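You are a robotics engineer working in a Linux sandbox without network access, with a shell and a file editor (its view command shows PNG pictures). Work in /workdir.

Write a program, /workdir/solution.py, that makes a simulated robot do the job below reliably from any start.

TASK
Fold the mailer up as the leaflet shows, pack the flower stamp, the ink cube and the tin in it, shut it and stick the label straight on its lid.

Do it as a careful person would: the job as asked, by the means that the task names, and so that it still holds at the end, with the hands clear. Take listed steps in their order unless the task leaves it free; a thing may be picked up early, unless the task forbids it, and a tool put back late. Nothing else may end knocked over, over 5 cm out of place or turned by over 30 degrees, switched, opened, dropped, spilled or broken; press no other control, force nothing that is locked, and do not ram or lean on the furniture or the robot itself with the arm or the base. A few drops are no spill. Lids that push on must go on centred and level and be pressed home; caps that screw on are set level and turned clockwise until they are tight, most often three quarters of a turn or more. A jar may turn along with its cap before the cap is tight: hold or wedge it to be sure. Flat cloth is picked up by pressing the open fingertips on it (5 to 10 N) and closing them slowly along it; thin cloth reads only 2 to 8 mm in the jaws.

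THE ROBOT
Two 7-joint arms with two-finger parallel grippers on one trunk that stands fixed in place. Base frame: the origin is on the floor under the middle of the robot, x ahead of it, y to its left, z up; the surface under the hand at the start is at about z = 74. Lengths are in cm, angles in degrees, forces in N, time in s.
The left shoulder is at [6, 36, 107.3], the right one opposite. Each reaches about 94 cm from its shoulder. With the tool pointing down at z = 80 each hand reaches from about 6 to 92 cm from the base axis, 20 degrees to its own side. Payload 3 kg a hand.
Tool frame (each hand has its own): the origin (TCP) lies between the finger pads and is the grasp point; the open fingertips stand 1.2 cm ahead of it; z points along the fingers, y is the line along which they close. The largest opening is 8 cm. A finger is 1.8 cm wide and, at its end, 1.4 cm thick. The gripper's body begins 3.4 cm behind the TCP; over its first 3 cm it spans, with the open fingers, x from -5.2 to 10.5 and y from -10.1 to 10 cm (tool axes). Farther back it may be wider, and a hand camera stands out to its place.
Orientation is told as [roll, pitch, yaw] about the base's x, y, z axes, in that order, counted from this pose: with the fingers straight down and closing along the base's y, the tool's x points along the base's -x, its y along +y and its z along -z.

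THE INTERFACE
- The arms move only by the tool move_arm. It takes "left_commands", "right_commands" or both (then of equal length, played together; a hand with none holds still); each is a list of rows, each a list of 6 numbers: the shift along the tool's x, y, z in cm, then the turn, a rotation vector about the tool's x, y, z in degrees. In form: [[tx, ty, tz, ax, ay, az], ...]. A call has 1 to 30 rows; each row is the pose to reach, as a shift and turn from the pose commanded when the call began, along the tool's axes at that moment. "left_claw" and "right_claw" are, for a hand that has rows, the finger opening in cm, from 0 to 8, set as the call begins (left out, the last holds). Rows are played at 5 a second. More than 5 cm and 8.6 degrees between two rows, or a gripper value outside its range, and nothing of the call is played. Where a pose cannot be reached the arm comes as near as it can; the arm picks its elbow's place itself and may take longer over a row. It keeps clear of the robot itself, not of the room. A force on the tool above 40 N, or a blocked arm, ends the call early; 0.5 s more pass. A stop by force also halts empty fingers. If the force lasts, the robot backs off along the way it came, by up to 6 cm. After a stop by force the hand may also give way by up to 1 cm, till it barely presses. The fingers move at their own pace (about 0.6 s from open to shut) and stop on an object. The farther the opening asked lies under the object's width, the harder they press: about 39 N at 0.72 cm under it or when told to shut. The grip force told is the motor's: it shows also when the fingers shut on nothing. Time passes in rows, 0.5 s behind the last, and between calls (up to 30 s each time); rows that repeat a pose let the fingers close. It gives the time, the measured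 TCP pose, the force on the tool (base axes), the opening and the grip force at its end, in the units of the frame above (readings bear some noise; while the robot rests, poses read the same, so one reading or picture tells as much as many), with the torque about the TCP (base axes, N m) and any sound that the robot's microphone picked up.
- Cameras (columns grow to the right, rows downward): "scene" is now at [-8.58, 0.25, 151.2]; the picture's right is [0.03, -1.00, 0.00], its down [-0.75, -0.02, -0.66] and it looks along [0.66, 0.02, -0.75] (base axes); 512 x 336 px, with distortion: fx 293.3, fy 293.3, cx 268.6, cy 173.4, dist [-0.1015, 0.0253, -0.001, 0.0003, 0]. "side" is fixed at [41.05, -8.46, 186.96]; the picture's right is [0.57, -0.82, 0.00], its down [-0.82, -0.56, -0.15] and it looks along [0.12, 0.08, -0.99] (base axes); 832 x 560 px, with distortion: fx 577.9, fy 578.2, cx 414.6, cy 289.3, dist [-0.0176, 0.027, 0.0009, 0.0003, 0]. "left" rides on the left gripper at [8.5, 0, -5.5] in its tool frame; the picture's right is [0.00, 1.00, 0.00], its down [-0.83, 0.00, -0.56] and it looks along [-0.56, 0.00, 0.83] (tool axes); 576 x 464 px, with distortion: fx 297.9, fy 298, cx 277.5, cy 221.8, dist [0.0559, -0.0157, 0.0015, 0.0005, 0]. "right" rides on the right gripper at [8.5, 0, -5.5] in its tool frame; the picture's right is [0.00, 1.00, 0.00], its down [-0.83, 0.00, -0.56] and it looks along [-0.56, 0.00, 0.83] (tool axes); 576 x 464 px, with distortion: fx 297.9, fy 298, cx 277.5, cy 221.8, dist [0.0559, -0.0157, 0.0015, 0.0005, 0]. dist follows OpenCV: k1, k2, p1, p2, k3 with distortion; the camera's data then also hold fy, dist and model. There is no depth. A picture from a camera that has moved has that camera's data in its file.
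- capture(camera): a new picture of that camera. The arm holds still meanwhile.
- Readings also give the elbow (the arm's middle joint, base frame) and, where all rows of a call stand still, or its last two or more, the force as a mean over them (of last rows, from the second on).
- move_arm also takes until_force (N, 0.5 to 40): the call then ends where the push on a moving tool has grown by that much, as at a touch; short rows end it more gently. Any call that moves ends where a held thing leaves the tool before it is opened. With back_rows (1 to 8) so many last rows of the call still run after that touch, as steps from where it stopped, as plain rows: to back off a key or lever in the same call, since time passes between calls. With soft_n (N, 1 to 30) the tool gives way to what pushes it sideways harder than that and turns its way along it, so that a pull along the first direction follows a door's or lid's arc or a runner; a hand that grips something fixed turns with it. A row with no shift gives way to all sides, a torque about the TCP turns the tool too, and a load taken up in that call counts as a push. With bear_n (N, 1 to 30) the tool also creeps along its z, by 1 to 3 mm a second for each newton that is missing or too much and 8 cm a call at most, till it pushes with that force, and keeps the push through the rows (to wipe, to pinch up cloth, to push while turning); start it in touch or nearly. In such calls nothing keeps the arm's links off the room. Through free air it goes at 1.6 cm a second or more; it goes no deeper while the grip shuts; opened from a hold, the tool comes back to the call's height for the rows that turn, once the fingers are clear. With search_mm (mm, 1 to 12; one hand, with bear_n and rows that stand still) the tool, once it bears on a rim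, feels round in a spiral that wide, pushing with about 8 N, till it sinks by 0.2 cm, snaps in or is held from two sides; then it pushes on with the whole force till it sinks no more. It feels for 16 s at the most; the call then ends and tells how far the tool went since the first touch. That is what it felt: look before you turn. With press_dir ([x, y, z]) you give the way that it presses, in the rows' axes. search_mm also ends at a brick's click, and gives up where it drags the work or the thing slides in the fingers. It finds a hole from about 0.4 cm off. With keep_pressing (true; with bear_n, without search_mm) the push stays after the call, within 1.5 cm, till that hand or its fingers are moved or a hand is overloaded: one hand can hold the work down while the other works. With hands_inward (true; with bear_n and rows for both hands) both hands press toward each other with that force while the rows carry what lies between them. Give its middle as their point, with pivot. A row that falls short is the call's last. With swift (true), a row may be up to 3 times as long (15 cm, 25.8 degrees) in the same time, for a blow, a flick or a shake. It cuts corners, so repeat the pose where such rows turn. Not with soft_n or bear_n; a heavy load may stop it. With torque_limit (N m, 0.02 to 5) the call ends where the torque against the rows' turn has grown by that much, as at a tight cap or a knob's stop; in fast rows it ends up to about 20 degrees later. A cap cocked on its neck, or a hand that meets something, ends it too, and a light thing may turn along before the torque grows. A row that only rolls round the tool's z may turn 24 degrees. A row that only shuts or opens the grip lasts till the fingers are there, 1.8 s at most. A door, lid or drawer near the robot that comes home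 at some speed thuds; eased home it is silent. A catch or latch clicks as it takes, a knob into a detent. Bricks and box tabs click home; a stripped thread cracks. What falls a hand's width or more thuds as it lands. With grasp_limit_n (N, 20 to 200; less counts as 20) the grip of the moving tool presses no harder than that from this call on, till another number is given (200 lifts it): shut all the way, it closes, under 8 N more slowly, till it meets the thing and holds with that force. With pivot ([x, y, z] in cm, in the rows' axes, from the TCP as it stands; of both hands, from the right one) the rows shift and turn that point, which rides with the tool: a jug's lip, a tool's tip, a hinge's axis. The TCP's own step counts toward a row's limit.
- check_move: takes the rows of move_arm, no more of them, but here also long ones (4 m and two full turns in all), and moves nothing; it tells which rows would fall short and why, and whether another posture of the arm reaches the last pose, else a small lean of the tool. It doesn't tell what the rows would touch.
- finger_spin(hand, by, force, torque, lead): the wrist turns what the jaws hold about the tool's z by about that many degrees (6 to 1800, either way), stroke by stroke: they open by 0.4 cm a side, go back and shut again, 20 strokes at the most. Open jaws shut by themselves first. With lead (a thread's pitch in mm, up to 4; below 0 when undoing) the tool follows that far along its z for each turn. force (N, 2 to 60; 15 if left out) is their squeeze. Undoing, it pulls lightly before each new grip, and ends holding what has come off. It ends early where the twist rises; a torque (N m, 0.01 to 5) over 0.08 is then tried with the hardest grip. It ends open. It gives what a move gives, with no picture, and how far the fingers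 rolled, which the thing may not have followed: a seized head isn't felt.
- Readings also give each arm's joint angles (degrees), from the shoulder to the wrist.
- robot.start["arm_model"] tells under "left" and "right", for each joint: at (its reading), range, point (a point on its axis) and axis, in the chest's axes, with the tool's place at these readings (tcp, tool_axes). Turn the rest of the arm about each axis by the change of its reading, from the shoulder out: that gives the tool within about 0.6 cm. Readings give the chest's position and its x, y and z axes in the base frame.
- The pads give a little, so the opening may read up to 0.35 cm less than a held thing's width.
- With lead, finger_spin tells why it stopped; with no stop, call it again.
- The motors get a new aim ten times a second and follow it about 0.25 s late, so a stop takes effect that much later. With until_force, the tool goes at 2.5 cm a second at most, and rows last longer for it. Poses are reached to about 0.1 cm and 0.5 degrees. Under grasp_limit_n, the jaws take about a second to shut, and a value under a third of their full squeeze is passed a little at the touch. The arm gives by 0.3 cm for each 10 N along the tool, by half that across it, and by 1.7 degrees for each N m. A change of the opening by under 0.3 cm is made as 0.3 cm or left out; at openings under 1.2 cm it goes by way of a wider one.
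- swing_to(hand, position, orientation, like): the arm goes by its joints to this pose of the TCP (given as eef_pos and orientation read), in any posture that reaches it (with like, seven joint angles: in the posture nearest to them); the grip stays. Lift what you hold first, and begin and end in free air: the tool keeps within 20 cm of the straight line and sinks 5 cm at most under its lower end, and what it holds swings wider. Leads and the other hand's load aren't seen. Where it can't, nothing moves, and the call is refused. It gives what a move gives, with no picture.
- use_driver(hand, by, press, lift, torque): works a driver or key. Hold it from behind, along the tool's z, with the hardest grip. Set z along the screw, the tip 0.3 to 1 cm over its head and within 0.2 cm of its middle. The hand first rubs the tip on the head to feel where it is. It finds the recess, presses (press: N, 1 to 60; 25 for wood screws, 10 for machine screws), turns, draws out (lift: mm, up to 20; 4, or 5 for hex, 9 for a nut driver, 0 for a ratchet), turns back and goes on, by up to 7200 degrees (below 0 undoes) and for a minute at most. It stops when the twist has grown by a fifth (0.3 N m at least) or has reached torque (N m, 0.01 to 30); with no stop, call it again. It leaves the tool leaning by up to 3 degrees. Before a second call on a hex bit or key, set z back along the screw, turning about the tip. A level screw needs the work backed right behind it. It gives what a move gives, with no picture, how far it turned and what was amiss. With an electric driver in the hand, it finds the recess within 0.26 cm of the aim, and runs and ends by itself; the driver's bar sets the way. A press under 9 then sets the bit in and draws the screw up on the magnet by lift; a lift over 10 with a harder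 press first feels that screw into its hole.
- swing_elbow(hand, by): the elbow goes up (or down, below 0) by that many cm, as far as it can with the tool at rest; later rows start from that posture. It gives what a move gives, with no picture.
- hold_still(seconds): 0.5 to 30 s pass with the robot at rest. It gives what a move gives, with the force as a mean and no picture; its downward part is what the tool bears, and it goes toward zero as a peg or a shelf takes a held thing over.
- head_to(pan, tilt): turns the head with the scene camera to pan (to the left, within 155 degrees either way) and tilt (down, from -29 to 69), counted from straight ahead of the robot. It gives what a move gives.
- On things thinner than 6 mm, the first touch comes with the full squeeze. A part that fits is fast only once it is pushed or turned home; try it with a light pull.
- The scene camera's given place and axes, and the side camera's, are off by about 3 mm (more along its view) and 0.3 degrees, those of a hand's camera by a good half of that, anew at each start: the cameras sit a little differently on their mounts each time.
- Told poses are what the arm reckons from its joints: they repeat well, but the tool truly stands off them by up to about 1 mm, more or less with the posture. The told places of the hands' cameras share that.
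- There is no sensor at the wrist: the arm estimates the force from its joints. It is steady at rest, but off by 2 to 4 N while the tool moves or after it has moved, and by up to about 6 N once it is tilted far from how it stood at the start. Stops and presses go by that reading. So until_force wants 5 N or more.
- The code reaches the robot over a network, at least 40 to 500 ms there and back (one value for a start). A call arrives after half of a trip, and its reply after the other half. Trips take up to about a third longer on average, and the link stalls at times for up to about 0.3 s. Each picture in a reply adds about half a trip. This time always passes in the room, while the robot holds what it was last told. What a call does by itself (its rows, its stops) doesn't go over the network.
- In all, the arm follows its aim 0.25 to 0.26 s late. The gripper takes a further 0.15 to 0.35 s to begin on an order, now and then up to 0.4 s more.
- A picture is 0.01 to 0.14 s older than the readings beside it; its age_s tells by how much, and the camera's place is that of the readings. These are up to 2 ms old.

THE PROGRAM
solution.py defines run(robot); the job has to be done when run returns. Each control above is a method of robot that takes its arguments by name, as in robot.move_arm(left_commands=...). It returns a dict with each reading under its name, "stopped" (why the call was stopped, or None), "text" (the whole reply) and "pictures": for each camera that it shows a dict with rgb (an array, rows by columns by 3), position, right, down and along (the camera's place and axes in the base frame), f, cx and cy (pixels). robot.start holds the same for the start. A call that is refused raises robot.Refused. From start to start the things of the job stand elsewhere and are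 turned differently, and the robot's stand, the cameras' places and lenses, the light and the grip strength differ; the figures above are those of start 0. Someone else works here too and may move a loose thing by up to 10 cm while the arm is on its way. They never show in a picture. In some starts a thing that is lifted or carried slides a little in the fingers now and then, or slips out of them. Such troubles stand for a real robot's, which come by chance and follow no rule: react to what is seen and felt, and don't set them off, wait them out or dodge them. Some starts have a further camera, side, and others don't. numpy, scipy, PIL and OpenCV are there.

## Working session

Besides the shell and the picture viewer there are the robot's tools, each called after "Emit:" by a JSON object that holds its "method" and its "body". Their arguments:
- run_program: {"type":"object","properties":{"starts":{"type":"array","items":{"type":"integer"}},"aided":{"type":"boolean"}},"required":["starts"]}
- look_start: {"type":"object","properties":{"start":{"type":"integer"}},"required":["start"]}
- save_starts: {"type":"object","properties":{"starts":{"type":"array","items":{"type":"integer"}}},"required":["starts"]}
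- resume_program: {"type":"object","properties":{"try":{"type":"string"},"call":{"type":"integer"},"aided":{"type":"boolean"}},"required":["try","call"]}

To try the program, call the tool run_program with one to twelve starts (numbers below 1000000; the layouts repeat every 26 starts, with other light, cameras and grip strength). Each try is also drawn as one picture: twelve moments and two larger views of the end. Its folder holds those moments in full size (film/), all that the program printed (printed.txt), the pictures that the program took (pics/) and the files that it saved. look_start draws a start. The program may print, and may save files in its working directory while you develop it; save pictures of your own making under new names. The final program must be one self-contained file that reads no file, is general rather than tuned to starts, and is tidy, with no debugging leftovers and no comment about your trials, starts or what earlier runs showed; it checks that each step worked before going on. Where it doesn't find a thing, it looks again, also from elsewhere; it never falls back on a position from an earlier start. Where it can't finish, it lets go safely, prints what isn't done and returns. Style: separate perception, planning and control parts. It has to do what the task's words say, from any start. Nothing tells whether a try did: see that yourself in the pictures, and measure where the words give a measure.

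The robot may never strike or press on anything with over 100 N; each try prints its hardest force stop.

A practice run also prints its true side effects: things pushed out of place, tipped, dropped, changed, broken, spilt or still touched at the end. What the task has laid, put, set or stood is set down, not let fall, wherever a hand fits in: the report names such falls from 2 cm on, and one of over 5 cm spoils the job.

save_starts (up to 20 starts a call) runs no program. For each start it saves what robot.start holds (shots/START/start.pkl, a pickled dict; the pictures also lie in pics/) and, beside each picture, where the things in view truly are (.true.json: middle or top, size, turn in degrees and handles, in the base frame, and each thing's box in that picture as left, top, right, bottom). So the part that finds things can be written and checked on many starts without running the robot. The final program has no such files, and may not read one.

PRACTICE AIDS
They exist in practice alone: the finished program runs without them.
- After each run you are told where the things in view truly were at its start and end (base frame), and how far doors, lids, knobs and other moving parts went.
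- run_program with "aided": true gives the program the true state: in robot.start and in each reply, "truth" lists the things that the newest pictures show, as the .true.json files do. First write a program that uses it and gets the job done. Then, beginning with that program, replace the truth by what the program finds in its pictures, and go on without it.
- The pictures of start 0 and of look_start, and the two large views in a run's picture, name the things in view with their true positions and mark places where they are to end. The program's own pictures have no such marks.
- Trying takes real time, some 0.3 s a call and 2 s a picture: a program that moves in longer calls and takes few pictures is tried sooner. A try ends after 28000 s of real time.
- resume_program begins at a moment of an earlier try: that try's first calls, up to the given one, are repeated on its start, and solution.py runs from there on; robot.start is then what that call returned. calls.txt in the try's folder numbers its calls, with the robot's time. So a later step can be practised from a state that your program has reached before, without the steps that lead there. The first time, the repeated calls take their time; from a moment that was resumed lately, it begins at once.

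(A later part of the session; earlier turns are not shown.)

```bash
cd /workdir && cat src/e_job.py | head -520
```

```text
# ---------------------------------------------------------------------------
# Control: the steps of the job
# ---------------------------------------------------------------------------

HOLD = 21.0                 # the force that holds the work down
SPREAD = 60.0               # degrees by which the elbows are swung outward for most steps
FREE_AIR = 10.0             # the height from which an arm may be swung by its joints
CREASE_TIME = 6.0           # a fold sets while it is held


class Job(Dev):
    """Poses given to go() are in the blank's frame, which `box` places on the table."""

    def __init__(self, robot):
        self.arms = Arms(robot)
        self.correction = Pose()                # of the scene camera's pose
        self.room = self.board = self.label = None
        self.box, self.angles = None, {}        # the mailer's pose and folds

    # --- Moving

    def go(self, hand, *poses, **options):
        return self.arms.go(hand, *[self.box @ pose for pose in poses], **options)

    def go_both(self, ways, claws=None):
        self.arms.move({hand: [self.box @ pose for pose in way] for hand, way in ways.items()}, claws)

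    def here(self, hand):
        return self.box.inverse() @ self.arms.aim[hand]

    def aside(self, hand, like=None):
        return waiting_pose(self.box, hand, like or self.here(hand))

    def swing_aside(self, hand, like=None):
        pose = self.box @ self.aside(hand, like)
        if not self.arms.swing(hand, pose, self.arms.limbs[hand].posture(pose, SPREAD)):
            raise Trouble(f'the {hand} arm could not be swung aside')

    def go_aside(self, hand, *poses, like=None, **options):
        """Goes through these poses to the hand's place aside. An arm that winds itself up in free air goes on by its joints."""
        try:
            self.go(hand, *poses, self.aside(hand, like), **options)
        except Trouble:
            if self.here(hand).p[2] < FREE_AIR:
                raise
            print('   UNWIND')  #DEV
            self.swing_aside(hand, like)

    def from_aside(self, hand, *poses, spread=SPREAD, **options):
        """Goes through these poses by way of the hand's place aside, where it turns as the last of them is."""
        self.go_aside(hand, like=poses[-1], **options)
        self.arms.set_elbow(hand, spread)
        self.go(hand, *poses, **options)

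    def let_go(self, hand):
        self.arms.lift_off(hand)
        self.go_aside(hand, self.here(hand).shifted(10 * Z))

    def draw_back(self):
        """Lets go of any card in the jaws and takes both hands aside, the one that holds the work down last."""
        for hand in sorted(OUTWARD, key=lambda hand: hand in self.arms.pressing):
            if CARD / 2 < self.arms.opening(hand) < 1.2:
                self.arms.grip(hand, 3, grasp_limit_n=200)
            if self.here(hand).p[2] < 20:
                with suppress(Trouble):         # the way up may be barred
                    self.arms.lift_off(hand)
                    self.arms.shift(hand, 10 * Z)
                self.go_aside(hand)

    def persist(self, failure, attempt, worked, tries=3):
        """Makes attempts till a check shows that one has worked."""
        for _ in range(tries):
            try:
                attempt()
            except Trouble:
                self.report()  #DEV
                self.draw_back()
            if worked():
                return
            print('   RETRY', failure)  #DEV
        raise Trouble(failure)

    # --- Looking

    def view(self, camera):
        picture = self.arms.picture(camera)
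        self.keep(camera)  #DEV
        return View(picture, self.correction if camera == 'scene' else Pose())

    def seek(self, name, find):
        """Looks for a thing with the scene camera, turning the head if need be."""
        for head in (None, (15, 50), (-15, 50), (0, 54)):
            if head:
                self.arms.turn_head(*head)
            found = find(self.view('scene'))
            if found:
                return found
        raise Trouble(f'the {name} was not found')

    def refit(self, cameras, guesses=({},)):
        """Reads the mailer's pose anew, with the back wall's lean and the folds that are guessed at. Returns the mismatch."""
        if self.mock(): return self.angles.update(guesses[0]) or 0  #DEV
        free = sorted({*guesses[0], *({'back'} & {*self.angles})})
        self.box, self.angles, mismatch = track_mailer([self.view(camera) for camera in cameras], self.box, self.angles, free, guesses)
        self.compare(free)  #DEV
        return mismatch

    def look(self, *guesses):
        """Looks at the mailer with the scene camera and, if that doesn't show it well, with all cameras."""
        before = self.box, self.angles
        if self.refit(['scene'], guesses or [{}]) > POOR_FIT:
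            self.box, self.angles = before
            self.look_round(*guesses)

    def look_round(self, *guesses):
        self.draw_back()
        self.arms.move(side_views(self.box), {hand: 8 for hand in OUTWARD})
        self.refit(['scene', *OUTWARD], guesses or [{}])

    def seen_folded(self, name, least, expected, failed):
        self.look({name: expected}, {name: failed})
        return self.angles[name] > least

    def survey(self):
        """Finds everything on the table, and sets the scene camera right by what the hand cameras see."""
        arms, apart = self.arms, {hand: [tool((55, 40 * sign, 110), sign * Y)] for hand, sign in OUTWARD.items()}
        arms.move(apart)
        if self.mock(): return self.pretend()  #DEV
        blank = self.seek('blank', find_flat_blank)
        arms.move(side_views(blank))
        self.box = fit_mailer([self.view(hand) for hand in OUTWARD], blank, {}).box
        self.compare()  #DEV
        self.correction = fit_camera(self.view('scene'), self.box)
        arms.move(apart)
        self.board, self.label = self.seek('board', find_board), self.seek('label', find_fed_label)
        self.room = Room(*find_table_span(self.view('scene')), self.board, self.label)

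    def see_board(self):
        if self.mock(): return self.room.set_board(self.board)  #DEV
        self.board = find_board(self.view('scene')) or self.board
        self.room.set_board(self.board)

    # --- Making room

    def clear_board(self):
        """Slides the board aside a little where it lies on the blank or leaves too little room."""
        arms, shift = self.arms, self.room.make_room(self.box)
        if not shift.any():
            return
        on_board = board_hold(self.board)
        on_blank = self.box @ tool((4, 0, CARD + 1), self.box.R.T @ -Y, at=(0, 0, TIP))
        arms.move({'left': [on_board.shifted(14 * Z), on_board.shifted(2 * Z)],
                   'right': [on_blank.shifted(14 * Z), on_blank]}, {'left': 6, 'right': 5})
        with suppress(Trouble):
            arms.press_down('right', 20)
            if not arms.go('left', on_board, step=0.5, until_force=9):
                arms.touch_down('left')
                arms.bear('left', 9, 4)
                arms.shift('left', shift, step=0.4, bear_n=9)
                self.board = self.board.shifted(shift)
        self.trace(f'board slid {shift}', 'left')  #DEV
        self.draw_back()
        self.look()
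        self.see_board()

    # --- Holding the work

    def hold_flap(self, hand):
        """Holds the blank by the flat side flap on the hand's side."""
        if hand not in self.arms.pressing:
            hold = flap_hold(hand)
            self.from_aside(hand, hold.shifted(12 * Z), hold, claw=5.5)
            self.arms.press_down(hand, HOLD)

    def hold_wall(self, hand):
        """Holds the box by pressing on the top of a finished side wall."""
        if hand not in self.arms.pressing:
            hold = wall_hold(hand)
            self.from_aside(hand, off_wall(hand), hold, claw=0)
            self.arms.press_down(hand, HOLD)
            self.trace('wall held', hand)  #DEV

    def leave_wall(self, hand):
        if hand in self.arms.pressing:
            self.arms.lift_off(hand)
            self.go_aside(hand, off_wall(hand))

    def hold_against(self, worker):
        """The other hand holds the work while this one folds its side. The left side is folded first."""
        self.hold_flap('right') if worker == 'left' else self.hold_wall('left')

    def slide_box(self, hand, goal):
        """Draws the box to a new place by a finished side wall."""
        grip = wall_finger(hand, WIDTH - 0.235, 4.6, across=0)
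        outside = grip.shifted(vec(SIDE[hand] * 10, -2, 9))
        self.from_aside(hand, outside, grip.shifted(6 * Z), grip, claw=4)
        self.go(hand, grip, grip, grip, claw=0)
        self.trace('wall taken', hand)  #DEV
        if self.arms.opening(hand) < CARD:
            raise Trouble('the side wall is not in the jaws')
        self.arms.go(hand, goal @ grip.shifted(0.1 * Z), goal @ grip, step=2, swing=4)
        self.box = goal
        self.go(hand, grip, grip, grip, claw=4)
        self.go_aside(hand, grip.shifted(6 * Z), outside)
        self.trace('slid', hand)  #DEV

    def move_box(self, hand, goal):
        def arrived():
            self.look()
            return self.box.near(goal, 2, 5)

        if not self.box.near(goal, 1.5, 4):
            self.persist('the box could not be moved', lambda: self.slide_box(hand, goal), arrived)

    # --- Lifting a flat panel

    def feel_edge(self, hand, on_edge, length, inward, force):
        """Slides a fingertip along the table against a flat panel's edge till it pushes with that force.
        Returns how far the aim then lies beyond the edge, and its height."""
        arms = self.arms
        touched = arms.touch_down(hand)         # there is no table beside an edge that overhangs it
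        floor = self.here(hand).p[2] - TIP if touched else -0.1
        height, out = floor + 0.05, length + 0.5
        self.go(hand, on_edge(length + 0.8, floor + 0.3), on_edge(length + 0.6, floor + 0.1), *[on_edge(out, height)] * 2)
        idle, push = arms.force(hand), 0
        while push < force:
            told = (self.box.inverse() @ arms.pose(hand)).p[2] - TIP
            height += np.clip(floor + 0.03 - told, -0.04, 0.04) + (0.03 if (arms.force(hand) - idle)[2] > 4 else 0)
            out -= 0.25 if push < 3.5 else 0.15
            if out < length - 1.5:
                raise Trouble("a panel's edge was not felt")
            self.go(hand, *[on_edge(out, height)] * 2, step=0.1)
            push = (idle - arms.force(hand)) @ self.box.R @ inward
            if self.mock(): push = (length - out) * 30  #DEV
            else: print(f'   squeeze {length - out:.2f} h{height - floor:.2f} z{(self.box.inverse() @ arms.pose(hand)).p[2] - TIP - floor:.2f} P{push:.0f} Z{(arms.force(hand) - idle)[2]:.0f}')  #DEV
        self.trace(f'edge beyond {length - out - 0.35:.2f} floor {height:.2f}', hand)  #DEV
        return length - out - 0.35, height

    def lift_edge(self, hand, up, behind, over):
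        """Lifts a panel by the edge that the fingertip clings to, as a fingernail would, then folds it from behind."""
        self.go(hand, *up)
        self.trace('64', hand)  #DEV
        self.go(hand, *behind, step=1.5)
        self.trace('behind', hand)  #DEV
        self.go(hand, *over, step=1.5)

    # --- The front and back walls

    def lift_front(self, force):
        arms, (worker, hold, on_edge) = self.arms, front_lift(self.box)
        holder, start = OTHER[worker], on_edge(FRONT + 0.8, 1.0)
        self.trace('to front')  #DEV
        self.go_both({worker: [self.aside(worker, start)], holder: [self.aside(holder, hold)]}, {worker: 0, holder: 0})
        arms.set_elbow(worker, SPREAD)
        arms.set_elbow(holder, SPREAD)
        self.go_both({worker: [start.shifted(vec(0, 1, 7)), start], holder: [hold.shifted(12 * Z), hold]})
        arms.press_down(holder, HOLD)
        self.lift_edge(worker, *edge_ways(on_edge, FRONT, *self.feel_edge(worker, on_edge, FRONT, Y, force), 104))
        arms.wait(3)
        self.trace('front over', worker)  #DEV
        self.go_aside(worker, self.here(worker).shifted(-6 * Y), start.shifted(7 * Z), like=start, step=3)
        self.let_go(holder)

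    def raise_front(self):
        forces = iter((8, 7, 10, 7, 9))
        self.persist('the front wall did not rise', lambda: self.lift_front(next(forces)),
                     lambda: self.seen_folded('front', 40, 55, 10), tries=5)

    def take_front(self, lean):
        """Closes the jaws round the front wall where it leans, which draws the blank under the hand.
        Returns the grip, with the blank lying on the table."""
        grip, ahead = front_grip(lean), -3.7 / np.tan(np.radians(max(self.angles['front'], 40))) * Y
        over = grip.shifted(ahead)
        drawn = min((ahead, ahead / 2, 0 * ahead), key=lambda end: sum(self.room.crowding(self.box @ Pose(v)) for v in (end, end - ahead)))
        low, high = grip.shifted(drawn).backed(-0.7), grip.shifted(drawn + 0.7 * Z)
        self.from_aside('right', over.backed(9), over.backed(4), claw=6)
        self.go('right', over.backed(-0.7), low, step=2)
        self.go('right', *[low] * 4, grip.shifted(drawn), high, high, high, claw=0)
        self.box = self.box @ Pose(drawn)
        self.trace('pinched', 'right')  #DEV
        if self.arms.opening('right') < CARD / 2:
            raise Trouble('the front wall is not in the jaws')
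        self.arms.touch_down('right', 1.8)
        return Pose((*grip.p[:2], self.here('right').p[2]), grip.R)

    def leave_front(self, grip):
        self.go('right', *[grip.shifted(-d * Y) for d in (0, 0.3, 0.7, 1.0, 1.0)], claw=7)
        clear = grip.shifted(-Y).backed(5)
        self.go_aside('right', clear, clear.shifted(vec(3, 0, 5)))
        self.box = self.box @ Pose(0.7 * Y)

    def draw_blank(self, grip, goal):
        frames = [goal] if self.box.near(goal, 5, 8) else self.room.way(self.box, goal)
        self.arms.go('right', *[frame @ grip.shifted(0.4 * Z) for frame in frames], goal @ grip, step=2.5, swing=6)
        self.box = goal
        self.trace('placed', 'right')  #DEV

    def place_blank(self):
        """Draws the blank to the first work place by its front wall."""
        goal = self.room.places()[0]

        def attempt():
            self.trace('to pinch')  #DEV
            grip = self.take_front(0)
            self.draw_blank(grip, goal)
            self.leave_front(grip)

        def arrived():
            self.look({'front': 55})
            return self.box.near(goal, 4, 10)

        self.persist('the blank could not be drawn into place', attempt, arrived)
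        self.see_board()

    def crease_back(self):
        """Carries the base up and over the back wall, which the other hand holds down."""
        arms, grip, hold = self.arms, self.take_front(18), back_hold()
        self.draw_blank(grip, self.room.places()[0])
        self.from_aside('left', hold.shifted(14 * Z), hold, claw=0)
        arms.press_down('left', 12)
        self.trace('pressed')  #DEV
        way = [carried_base(grip, angle) for angle in steps(0, 114, 7)]
        self.go('right', *way, step=2.5)
        arms.wait(CREASE_TIME)
        self.trace('over', 'right')  #DEV
        self.go('right', *way[-2:-6:-1], step=2.5)
        arms.lift_off('left')
        self.go_aside('left', hold.shifted(vec(-2, 2, 3)), hold.shifted(vec(-18, 3, 14)))
        self.trace('unpressed')  #DEV
        self.go('right', *way[-6::-1], grip.shifted(0.5 * Z), step=2.5)
        self.trace('down')  #DEV
        self.leave_front(grip.shifted(0.5 * Z))

    def raise_back(self):
        def risen():
            self.look({'front': 42, 'back': 50}, {'front': 52, 'back': 5})
            return self.angles['back'] > 35

        self.persist('the back wall did not rise', self.crease_back, risen)

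    def overfold_front(self):
        """Folds the front wall so far that it springs back to upright."""
        self.hold_flap('left')
        start, away = front_push(25, 0).shifted(-0.7 * Y), front_push(100, 8).shifted(-2 * Y)
        self.trace('to deep front')  #DEV
        self.from_aside('right', righted(start.shifted(5 * Z), 1), start, claw=0)
        self.go('right', *[front_push(a, 0) for a in steps(25, 75, 9)], step=1.5)
        self.go('right', *[front_push(75, opening) for opening in (2, 5, 8, 8)], claw=8)
        self.go('right', *[front_push(a, 8) for a in steps(75, 146, 9)], step=1.5)
        self.arms.wait(CREASE_TIME)
        self.trace('deep front', 'right')  #DEV
        self.go('right', *[front_push(a, 8) for a in steps(146, 100, 12)], away, righted(away.shifted(5 * Z), 1), step=2.5)
        self.go_aside('right', like=behind_tuck(34), claw=0)

    def overfold_back(self):
        self.hold_flap('left')
        start, free = behind_tuck(34).shifted(Y), behind_tuck(55)
        self.trace('to deep back')  #DEV
        self.from_aside('right', self.aside('right', start).shifted(4 * Z), start.shifted(vec(8, -2, 15)), start.shifted(12 * Z), start, claw=0)
        self.go('right', *[behind_tuck(a) for a in steps(34, 85, 6)], step=3)
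        self.go('right', back_push(84), step=2)
        self.trace('B88', 'right')  #DEV
        self.go('right', *[back_push(a) for a in steps(88, 148, 7.5)], step=1.2)
        self.arms.wait(CREASE_TIME)
        self.trace('deep back', 'right')  #DEV
        self.go('right', *[back_push(a) for a in steps(148, 88, 10)], back_push(88).shifted(1.5 * Y), step=1.5)
        self.go_aside('right', behind_tuck(80).shifted(1.5 * Y), free, free.shifted(vec(2, 0, 11)), free.shifted(vec(20, -5, 12)))
        self.let_go('left')
        self.trace('away')  #DEV

    def stand_walls(self):
        self.persist('the front wall does not stand', self.overfold_front, lambda: self.seen_folded('front', 60, 85, 45))
        self.angles['front'] = 85
        self.persist('the back wall does not stand', self.overfold_back, lambda: self.seen_folded('back', 72, 85, 52))

    # --- The ears

    def crease_ear(self, hand, wall):
        self.trace(f'at {wall} ear', hand)  #DEV
        self.go(hand, *[ear_push(hand, wall, a) for a in (*steps(-16, 60, 7), *steps(60, 153, 11))], step=1.5)
        self.arms.wait(CREASE_TIME)
        self.trace(f'deep {wall} ear', hand)  #DEV
        self.go(hand, *[ear_push(hand, wall, a) for a in steps(153, 66, 14)], step=1.5)
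        self.trace(f'{wall} ear back', hand)  #DEV

    def crease_ears(self, hand):
        s, back, front = SIDE[hand], ear_push(hand, 'back', -16), ear_push(hand, 'front', -16)
        self.hold_against(hand)
        self.from_aside(hand, back.shifted(vec(s * 4, -1, 11)), back.shifted(vec(s * 3, 0, 4)), claw=EAR_OPENING)
        self.go(hand, back, step=2)
        self.crease_ear(hand, 'back')
        self.go_aside(hand, *[righted(self.here(hand).shifted(vec(s * x, y, z)), share)
                              for x, y, z, share in ((2, -1, 5, 0), (2, -6, 8, 0.5), (10, -6, 14, 1))], like=front)
        self.from_aside(hand, front.shifted(vec(s * 8, 0, 11)), front.shifted(8 * Z), front, spread=0)
        self.crease_ear(hand, 'front')
        self.go_aside(hand, self.here(hand).shifted(vec(0, -1, 7)), self.here(hand).shifted(vec(s * 14, -3, 13)))
        if hand == 'left':
            self.right_walls(hand)
        self.trace('ears done')  #DEV

    def right_walls(self, hand):
        """Pushes the back and front walls upright again, as long as no side wall holds them."""
        out, start = SIDE[hand] * X, behind_wing(hand, 62)
        self.from_aside(hand, start.shifted(5 * out + vec(0, -3, 2)), start.shifted(4 * out), start, claw=8)
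        self.go(hand, *[behind_wing(hand, a) for a in (80, 93, 93, 93)], step=1.2)
        self.go(hand, behind_wing(hand, 80), behind_wing(hand, 80).shifted(5 * out), step=2)
        self.go(hand, before_front(hand, 3.5, 9), before_front(hand, 3.5), claw=EAR_OPENING)
        self.go(hand, *[before_front(hand, -0.1)] * 3, before_front(hand, 1.5), step=1.2)
        self.go_aside(hand, before_front(hand, 1.5, 9), before_front(hand, -2, 14).shifted(14 * out))

    def fold_ears(self, hand):
        ears = f'{hand} front ear', f'{hand} back ear'

        def folded():
            self.look(dict.fromkeys(ears, 90), dict.fromkeys(ears, 20))
            return min(self.angles[ear] for ear in ears) > 50

        self.persist(f'the {hand} ears are not folded in', lambda: self.crease_ears(hand), folded)

    # --- The side walls

    def lift_flap(self, hand, force):
        """Lifts a side flap's inner wall off the table and creases it. The feel of its edge tells the box's place best."""
        s = SIDE[hand]

        def on_edge(out, height):
            return wall_finger(hand, FLAP_EDGE - FLAP + out, height)

        start = on_edge(FLAP + 0.8, 1.0)
        self.from_aside(hand, start.shifted(12 * Z), start, claw=0)
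        ways = edge_ways(on_edge, FLAP, *self.feel_edge(hand, on_edge, FLAP, -s * X, force), 128)
        error = (self.box.inverse() @ self.arms.pose(hand)).p[0] - on_edge(FLAP - 0.23, 0).p[0]
        if getattr(self, 'provoke', 0): self.provoke = 0; self.go(hand, on_edge(FLAP - 1.6, self.here(hand).p[2] - TIP), step=0.1); self.trace('provoked', hand); ways = (ways[0][3:], *ways[1:])  #DEV
        self.lift_edge(hand, *ways)
        self.arms.wait(1.5)
        self.trace(f'over, felt {error:.2f}', hand)  #DEV
        over = self.here(hand)
        self.go(hand, over.shifted(vec(s * 3, 0, 0.5)), over.shifted(vec(s * 5, 0, 4.5)), step=2.5)
        self.box = self.box @ Pose(np.clip(error, -0.5, 0.5) * X)
        self.trace('inner up', hand)  #DEV

    def pinch_inner_wall(self, hand, *way):
        if self.go(hand, *way, step=2, until_force=12):
            raise Trouble('the inner wall is not where it should be')
        self.go(hand, *[way[-1]] * 4, claw=0, grasp_limit_n=20)
        self.trace('pinched', hand)  #DEV
        if self.arms.opening(hand) < CARD / 2:
            raise Trouble('the inner wall is not in the jaws')

    def draw_side_up(self, hand, depth):
        """Draws the outer wall up by the inner wall, which is pinched that deep."""
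        self.go(hand, *[inner_grip(hand, a, depth) for a in (*steps(4, 30, 4), *steps(30, 88, 6))])
        self.arms.wait(2)
        self.trace('88', hand)  #DEV
        if self.arms.opening(hand) < CARD / 2:
            raise Trouble('the inner wall slipped out of the jaws')
        self.go(hand, *[inner_grip(hand, 88, depth)] * 3, claw=4.8, grasp_limit_n=200)
        self.go(hand, wall_finger(hand, 6.5, 14, 4.8), wall_finger(hand, 13.5, 13.5, 4.8, 20), step=2.5)
        self.trace('free', hand)  #DEV

    def raise_by_inner_wall(self, hand):
        grip = inner_grip(hand, 4, PINCH)
        over = grip.shifted(SIDE[hand] * 1.2 * X)
        self.go(hand, over.backed(4.5), over.backed(4.5), claw=7)
        self.pinch_inner_wall(hand, over, grip)
        self.draw_side_up(hand, PINCH)

    def raise_buckled_side(self, hand):
        """The inner wall has bent the wrong way and sticks out level. It is pinched from the side and bent upright."""
        first, *way = unbending_way(hand)
        self.from_aside(hand, righted(first.backed(5).shifted(6 * Z), 0.5), first.backed(5), claw=8)
        self.pinch_inner_wall(hand, first)
        self.go(hand, *way, step=1)
        self.arms.wait(3)
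        self.trace('unbent', hand)  #DEV
        self.draw_side_up(hand, DEEP_PINCH)

    def raise_side(self, hand):
        outer, inner, forces = f'{hand} outer', f'{hand} inner', iter((7, 5.5, 9, 7, 11))

        def attempt():
            self.hold_against(hand)
            bend = self.angles.get(inner, 0)
            if bend < -25:
                self.raise_buckled_side(hand)
            else:
                self.lift_flap(hand, next(forces)) if bend < 40 else self.go_aside(hand, like=inner_grip(hand, 4, PINCH))
                self.raise_by_inner_wall(hand)
            self.angles.update({outer: 50, inner: 52})

        def stands():
            return self.angles.get(outer, 0) > 30 and self.angles[inner] > 25

        def risen():
            if not stands():
                self.look(*[{outer: a, inner: b} for a, b in ((0, 5), (0, 66), (45, 55), (55, -58))])
            return stands()

        self.persist(f'the {hand} side did not rise', attempt, risen, tries=5)

    def roll_side(self, hand):
        """One finger holds the outer wall up, the other folds the inner wall down; then they squeeze both."""
        self.hold_against(hand)
        self.arms.set_elbow(hand, SPREAD)
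        self.go(hand, behind_side(hand, 20, 9, 5.0, 40), behind_side(hand, 17, 3.9, 5.0, 40), claw=5.0, step=3, grasp_limit_n=200)
        self.go(hand, side_push(hand, 45), step=1)
        self.go(hand, *[side_push(hand, a) for a in steps(45, 90, 8)])
        self.trace('raised 90', hand)  #DEV
        self.go(hand, behind_side(hand, WIDTH, 5.0, 5.0), swing=4)
        self.trace('upright', hand)  #DEV
        self.go(hand, behind_side(hand, WIDTH, 3.8, 5.0), step=0.4)
        self.trace('down', hand)  #DEV
        for opening, height in ((4.0, 3.2), (3.2, 2.8), (2.4, 2.55), (1.6, 2.4), (0.9, 2.4)):
            self.go(hand, behind_side(hand, WIDTH, height, opening), claw=opening)
        self.trace('rolled', hand)  #DEV
        self.go(hand, behind_side(hand, WIDTH, 1.85, 0.9), step=0.1)

    def rock_side(self, hand, clicks):
```

```bash
cd /workdir && cat src/e_job.py | tail -n +520
```

```text
    def rock_side(self, hand, clicks):
        """With the double wall between the fingers, rocks the hand till so many clicks have been heard."""
        arms = self.arms
        arms.bear(hand, 20, 6)
        self.trace('pressed', hand)  #DEV
        for rock in (6, 8, 10):
            arms.bear(hand, 12, 6)
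            for degrees, swing in ((rock, 0.4), (-rock, 1.5)):
                pose = self.here(hand)
                self.go(hand, pose.turned(pose @ vec(0, 0, -PALM), Y, -SIDE[hand] * degrees), swing=swing, bear_n=12)
                self.trace(f'rocked {degrees}', hand)  #DEV
            arms.bear(hand, 12, 8, claw=0, grasp_limit_n=20)
            self.trace('squeezed', hand)  #DEV
            if self.mock(): arms.clicks += 2  #DEV
            if arms.clicks >= clicks:
                break
            arms.bear(hand, 12, 5, claw=0.9)
        self.go(hand, *[self.here(hand)] * 3, claw=3, grasp_limit_n=200)
        arms.lift_off(hand)
        self.go_aside(hand, self.here(hand).shifted(6 * Z), self.here(hand).shifted(vec(SIDE[hand] * 8, -3, 10)))
        self.trace('released', hand)  #DEV

    def lock_side(self, hand):
        """Rolls a raised side over its ears till both of its tabs have clicked into the base."""
        outer, top, inner, clicks = f'{hand} outer', f'{hand} top', f'{hand} inner', self.arms.clicks + 2

        def attempt():
            self.roll_side(hand)
            self.rock_side(hand, clicks)

        def locked():
            if self.arms.clicks >= clicks:
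                self.angles.update({outer: 90, top: 90, inner: 90, 'front': 88})
                return True
            self.look({outer: 60, top: 30, inner: 70}, {outer: 90, top: 90, inner: 90})
            return False

        self.persist(f'the {hand} side did not lock', attempt, locked, tries=4)

    def fold_side(self, hand):
        self.fold_ears(hand)
        self.raise_side(hand)
        self.lock_side(hand)
        self.let_go('right') if hand == 'left' else self.leave_wall('left')
        self.look()

    # --- Packing

    def see_item(self, name, near, reach):
        """The pose of a thing's top, as the left hand's camera sees it on the board or on the table."""
        if self.mock(): return self.true_item(name)  #DEV
        view = self.view('left')
        item = find_item(view, name, top_at(near, name, self.board), reach)
        item = item and find_item(view, name, top_at(item.p, name, self.board), 6)
        self.compare_item(name, item)  #DEV
        return item

    def locate(self, name, middle):
        """Looks for a thing outside the box, from over that point and then from other places round it."""
        for shift in ((0, 0), (0, -12), (-10, 6), (8, -6), (0, 12)):
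            near = vec(*middle[:2] + shift, BOARD_TOP)
            self.arms.go('left', searching_pose(near, self.box))
            self.arms.set_elbow('left', SPREAD - 5)
            item = self.see_item(name, near, 24)
            if item and not over_base(self.box.inverse() @ item.p):
                return item
        return None

    def has(self, name):
        return abs(self.arms.opening('left') - ITEMS[name].width) < 0.6

    def take(self, name, item):
        """Takes a thing by its top, after a last look from close by. Returns whether the jaws have it."""
        arms, clear = self.arms, 10
        for _ in range(4):
            grip = item_grip(name, item)
            arms.go('left', grip.shifted(clear * Z), grip.shifted(5 * Z), grip.shifted(3 * Z), claw=min(ITEMS[name].width + 2.6, 8))
            self.trace('hover', 'left')  #DEV
            expected, item = item, self.see_item(name, item.p, 13)
            if item is None or self.room.crowds_hand(self.box, item):
                break
            if np.linalg.norm(item.p - expected.p) < 0.8:
                grip = grip.shifted(item.p - expected.p)
                if not arms.go('left', grip.shifted(2.2 * Z), grip, step=0.5, until_force=9):
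                    arms.go('left', *[grip] * 3, claw=0)
                    self.trace('gripped', 'left')  #DEV
                    if self.has(name):
                        return True
                    arms.go('left', *[grip] * 3, claw=8)
                break
            clear = 6
            arms.shift('left', 3 * Z)
        arms.shift('left', 8 * Z)
        return False

    def set_in(self, name):
        """Sets the thing in the jaws into the box. Returns the place where it slipped out of them, if it did."""
        low, raised = in_box(name), self.here('left').shifted(3 * Z)
        over = low.shifted(vec(0, -0.8, 6.5))
        past_wing = raised.shifted(min(-25.5 - raised.p[0], 0) * X) if raised.p[1] > -3 else raised

        def carry(*poses, step):
            if self.has(name):
                self.go('left', *poses, step=step, loaded=True)

        carry(raised, past_wing, beside_box(4.5), step=3)
        self.trace('beside', 'left')  #DEV
        self.refit(['scene'])
        carry(beside_box(8.5).shifted(5 * X), Pose((over.p[0], min(over.p[1], -3.5), over.p[2]), over.R), over, step=2.5)
        carry(low.shifted(2 * Z), step=2.5)
        slipped = None if self.has(name) else self.arms.aim['left'].p
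        if slipped is None:
            self.go('left', low, step=0.5, until_force=8)
            self.go('left', *[self.here('left')] * 4, claw=self.arms.opening('left') + 1.0)
        self.trace('opened' if slipped is None else 'SLIPPED', 'left')  #DEV
        self.go('left', self.here('left').shifted(3 * Z), step=1)
        now = self.here('left')
        if now.p[0] > -20 and now.p[1] > -5:
            self.go('left', Pose((*now.p[:2], 9.5), now.R), Pose((now.p[0], -3.5, 11), over.R), step=3)
            self.go('left', beside_box(12))
        return slipped

    def pack_item(self, name):
        slipped = None
        for _ in range(6):
            self.trace('to ' + name)  #DEV
            item = self.locate(name, self.board.p if slipped is None else slipped)
            if item is None:
                if slipped is not None and over_base(self.box.inverse() @ slipped):
                    return          # it slipped over the box and lies nowhere outside it
                raise Trouble(f'the {name} was not found')
            if self.room.crowds_hand(self.box, item):
                self.go('left', self.aside('left').shifted(10 * Z))
                self.move_box('right', self.room.packing_place(self.box, item.p[None, :2]))
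            if self.take(name, item):
                slipped = self.set_in(name)
                if slipped is None:
                    return
        raise Trouble(f'the {name} could not be packed')

    # --- The lid

    def sweep_wing(self, hand):
        """Sweeps a wing of the upright lid inward from the side, far enough to spring back square."""
        s, start, end = SIDE[hand], wing_push(hand, -25), wing_push(hand, 85)
        self.hold_wall(OTHER[hand])
        self.trace('to wing', hand)  #DEV
        self.from_aside(hand, start.shifted(vec(s * 5, -2, 8)), start.shifted(s * 4 * X), start, spread=0, claw=0)
        self.go(hand, *[wing_push(hand, a) for a in steps(-25, 155, 6)], step=1.5)
        self.arms.wait(CREASE_TIME)
        self.trace('wing 155', hand)  #DEV
        self.go(hand, *[wing_push(hand, a) for a in steps(155, 85, 14)], end.shifted(s * 3 * X), step=1.5)
        self.go_aside(hand, end.shifted(vec(s * 6, -2, 7)))
        self.leave_wall(OTHER[hand])
        self.trace('wing done', hand)  #DEV

    def fold_wing(self, hand):
        wing = f'{hand} wing'

        def folded():
            self.look_round({wing: 85, 'lid': 0}, {wing: 25, 'lid': 0})
            return self.angles[wing] > 70

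        self.persist(f"the lid's {wing} is not folded in", lambda: self.sweep_wing(hand), folded)

    def fold_tuck(self):
        """Tilts the upright lid and folds its tuck flap."""
        tilt, onto_edge, crease, lower = tuck_ways('left')
        start = tilt[0]
        self.trace('to lid', 'left')  #DEV
        self.from_aside('left', start.shifted(vec(-14, -3, 5)), start.shifted(5 * Z), start, claw=0)
        self.go('left', *tilt[1:])
        self.trace('lid 27', 'left')  #DEV
        self.go('left', *onto_edge, step=0.3, swing=2)
        self.trace('on edge', 'left')  #DEV
        self.go('left', *crease, step=0.5, swing=3)
        self.trace('creased', 'left')  #DEV
        self.go('left', *lower[:5], step=0.6, swing=5)
        self.trace('lid 46', 'left')  #DEV

    def refold_tuck(self):
        """Pushes in a tuck flap that sticks out from the half shut lid, which raises the lid again."""
        start = before_tuck('left', self.angles['lid'], self.angles['tuck'])
        self.from_aside('left', start.shifted(vec(-3, 0, 7)), start, claw=0)
        self.trace('before tuck', 'left')  #DEV
        self.go('left', tuck_ways('left')[-1][4], step=0.5)
        self.trace('refolded', 'left')  #DEV

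    def lower_lid(self):
        for pose in tuck_ways('left')[-1][5:]:          # the flap follows the finger a little late
            if getattr(self, 'spoil', 0): pose = pose.shifted(-1.0 * Y)  #DEV
            self.go('left', pose, step=0.5)
            self.trace('lower', 'left')  #DEV
        self.spoil = 0  #DEV

    def press_lid(self):
        """Moves the hand that held the side wall onto the lid and presses it home, while the other lets go of the tuck flap."""
        arms, held, tucking = self.arms, self.here('right'), self.here('left')
        self.go('right', held.shifted(vec(0.3, 0, 1.1)), held.shifted(vec(2.5, 0, 1.7)), step=1)
        self.go('right', held.shifted(vec(2.5, 2, 6.7)), on_lid('right', 66).shifted(3.5 * Z), on_lid('right', 66), step=2)
        if self.go('right', on_lid('right', 74), step=0.5, until_force=15):
            raise Trouble('the tuck flap stands on the front wall')
        self.trace('on lid', 'right')  #DEV
        self.go('left', tucking.shifted(-1.5 * Y), tool(tucking.p + vec(-2, -2.7, 1), -X, (0, 8)), step=0.7)
        self.go('right', *[on_lid('right', angle) for angle in steps(74, 86, 2)])
        self.trace('lid 86', 'right')  #DEV
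        arms.bear('right', 12, 10)
        arms.hold_down('right', 12)
        self.go_aside('left', tool(self.here('left').p + vec(-3, 2, 5), -X, (0, 8)))
        self.trace('lid pressed', 'right')  #DEV
        self.let_go('right')
        self.trace('shut', 'right')  #DEV

    def shut_lid(self):
        def attempt():
            self.hold_wall('right')
            self.fold_tuck() if self.angles.get('lid', 0) < 30 else self.refold_tuck()
            self.lower_lid()
            self.press_lid()

        def shut():
            self.angles['back'] = 90
            self.look_round(*[{'lid': a, 'tuck': b} for a, b in ((90, 90), (68, 105), (45, 55), (5, 5))])
            return self.angles['lid'] > 80

        self.persist('the lid does not stay shut', attempt, shut)

    # --- The label

    def see_label(self):
        """Looks at the label on its feeder from close by."""
        for height, slant in ((14, 15), (22, 25), (18, 5)):
            self.arms.go('right', looking(self.label.p, vec(-0.5, -1, 0), height, slant))
            self.arms.set_elbow('right', 0)
            if self.mock(): return self.true_item('label')  #DEV
            label = find_label(self.view('right'), self.label)
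            self.compare_item('label', label)  #DEV
            if label:
                return label
        raise Trouble('the label was not found')

    def reach_label(self, label, grasp):
        """Brings the open jaws round the label's free end from the front. Returns whether the arm got there."""
        arms, hand, skew = self.arms, grasp.hand, grasp.skew
        if hand == 'left':
            arms.go('right', tool((50, -62, 108), -X))
            arms.set_elbow('left', 0)
        arms.grip(hand, 2.6)
        if not arms.swing(hand, label_swings(label, self.box, skew)[0], grasp.pinching):
            return False
        self.items = ['label']; self.trace('swung', hand)  #DEV
        before = label_pinch(label, skew, 2.2, -5.6), label_pinch(label, skew, 0.2, -5.1)
        try:
            arms.go(hand, *before, step=2.5)
            arms.go(hand, label_pinch(label, skew, 0.2), label_pinch(label, skew, 0.95), step=0.8)
        except Trouble:
            arms.go(hand, before[0], before[0].shifted(12 * Z))
            return False
        self.trace('at label', hand)  #DEV
        return True

    def peel_label(self, label, grasp):
        """Peels the label off its feeder and brings it over the lid. Returns whether it has left the feeder."""
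        arms, hand, over_lid = self.arms, grasp.hand, label_swings(label, self.box, grasp.skew)[1]
        arms.go(hand, *[arms.aim[hand]] * 4, claw=0)
        self.trace('pinched', hand)  #DEV
        arms.go(hand, *[label_peel(label, grasp.skew, length) for length in steps(0, 5.8, 0.38)])
        arms.shift(hand, 8 * Z, step=2)
        self.trace('peeled', hand)  #DEV
        if not (arms.swing(hand, over_lid, grasp.laying) or arms.swing(hand, over_lid, arms.joints(hand))):
            raise Trouble('the lid is out of reach')
        if self.mock(): return True  #DEV
        left_behind = find_fed_label(self.view('scene'))
        return not (left_behind and left_behind.near(label, 2, 15))

    def fetch_label(self):
        """Returns the grasp by which the label then hangs over the lid."""
        choice = 0
        for _ in range(5):
            self.go_both({hand: [self.aside(hand)] for hand in OUTWARD})
            label = self.see_label()
            grasp = label_grasps(self.arms.limbs, label, self.box)[choice]
            self.mock() or print('   grasp', grasp[:3])  #DEV
            if not self.reach_label(label, grasp):
                choice += 1
            elif self.peel_label(label, grasp):
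                return grasp
            print('   RETRY label')  #DEV
            self.swing_aside(grasp.hand, like=tool(Z, -Y))
        raise Trouble('the label could not be taken off its feeder')

    def lay_label(self, grasp):
        """Lays the label on the lid from its far end on. The other hand pins it while the first lets go, then presses it on."""
        arms, hand, skew, other = self.arms, grasp.hand, grasp.skew, OTHER[grasp.hand]
        s, pin = SIDE[other], label_pin(other)
        low = THICK * np.sin(np.radians(LABEL_LEAN)) + 0.25 + 0.01 * abs(skew)
        self.go(hand, label_laid(skew, 6).shifted(Z), step=2)
        self.trace('over lid', hand)  #DEV
        self.go(hand, *[label_laid(skew, height) for height in steps(6, low, 0.28)])
        self.trace('laid', hand)  #DEV
        self.from_aside(other, pin.shifted(vec(s * 12, 3, 6)), pin, claw=0)
        arms.press_down(other, 8)
        self.trace('pinned', other)  #DEV
        free = label_laid(skew, low).shifted(0.45 * Z)
        self.go(hand, free, free, free, claw=1.2)
        self.go(hand, free.shifted(-3.5 * Y), step=0.4)
        self.trace('drawn', hand)  #DEV
        self.go(hand, free.shifted(vec(0, -4.5, 3.5)), free.shifted(vec(-s * 3, -3, 7)))
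        self.swing_aside(hand, like=tool(Z, -Y))
        arms.lift_off(other)
        for y in (2.7, 0, -2.7):
            dab = tool((LABEL_X, y, LID_TOP + 1), -Y, at=(0, 0, TIP))
            self.go(other, dab.shifted(1.5 * Z), dab, claw=2)
            arms.touch_down(other, 1.8)
            arms.bear(other, 10, 4)
            self.trace('dabbed', other)  #DEV
            arms.lift_off(other)

    def check_label(self, hand):
        place = self.box @ Pose((LABEL_X, 0, LID_TOP))
        for height in (12, 20):
            self.go(hand, looking(vec(LABEL_X, 0, LID_TOP), -Y, height, 22), claw=8)
            if self.mock(): return  #DEV
            label = find_label(self.view(hand), place)
            self.compare_item('label', label); self.trace('stuck', hand); print('   label at', label and ((place.inverse() @ label).p, (place.inverse() @ label).yaw))  #DEV
            if label and label.near(place, 2, 8):
                return
        raise Trouble('the label is not seen straight on the lid')

    # --- The whole job

    def fold_mailer(self):
        self.survey()
        self.clear_board()
        self.raise_front()
        self.place_blank()
        self.raise_back()
        self.stand_walls()
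        self.fold_side('left')
        self.move_box('left', self.room.places()[1])
        self.fold_side('right')

    def pack(self):
        self.move_box('right', self.room.packing_place(self.box, self.room.items))
        self.items = list(ITEMS)  #DEV
        for name in ITEMS:
            self.pack_item(name)
        self.items = 0  #DEV
        self.go_aside('left')
        self.look()

    def shut(self):
        self.move_box('right', self.room.places()[1])
        self.fold_wing('right')
        self.fold_wing('left')
        self.shut_lid()

    def stick_label(self):
        grasp = self.fetch_label()
        self.lay_label(grasp)
        self.check_label(OTHER[grasp.hand])

    def give_up(self):
        """Sets down what the left hand may carry, and takes both hands off the work."""
        arms = self.arms
        if any(self.has(name) for name in ITEMS) and arms.gripping('left'):
            arms.shift('left', (TABLE + 1.9 - arms.aim['left'].p[2]) * Z, step=0.5, until_force=8)
            arms.grip('left', arms.opening('left') + 1.5)
        if self.box is not None:
            self.draw_back()
```

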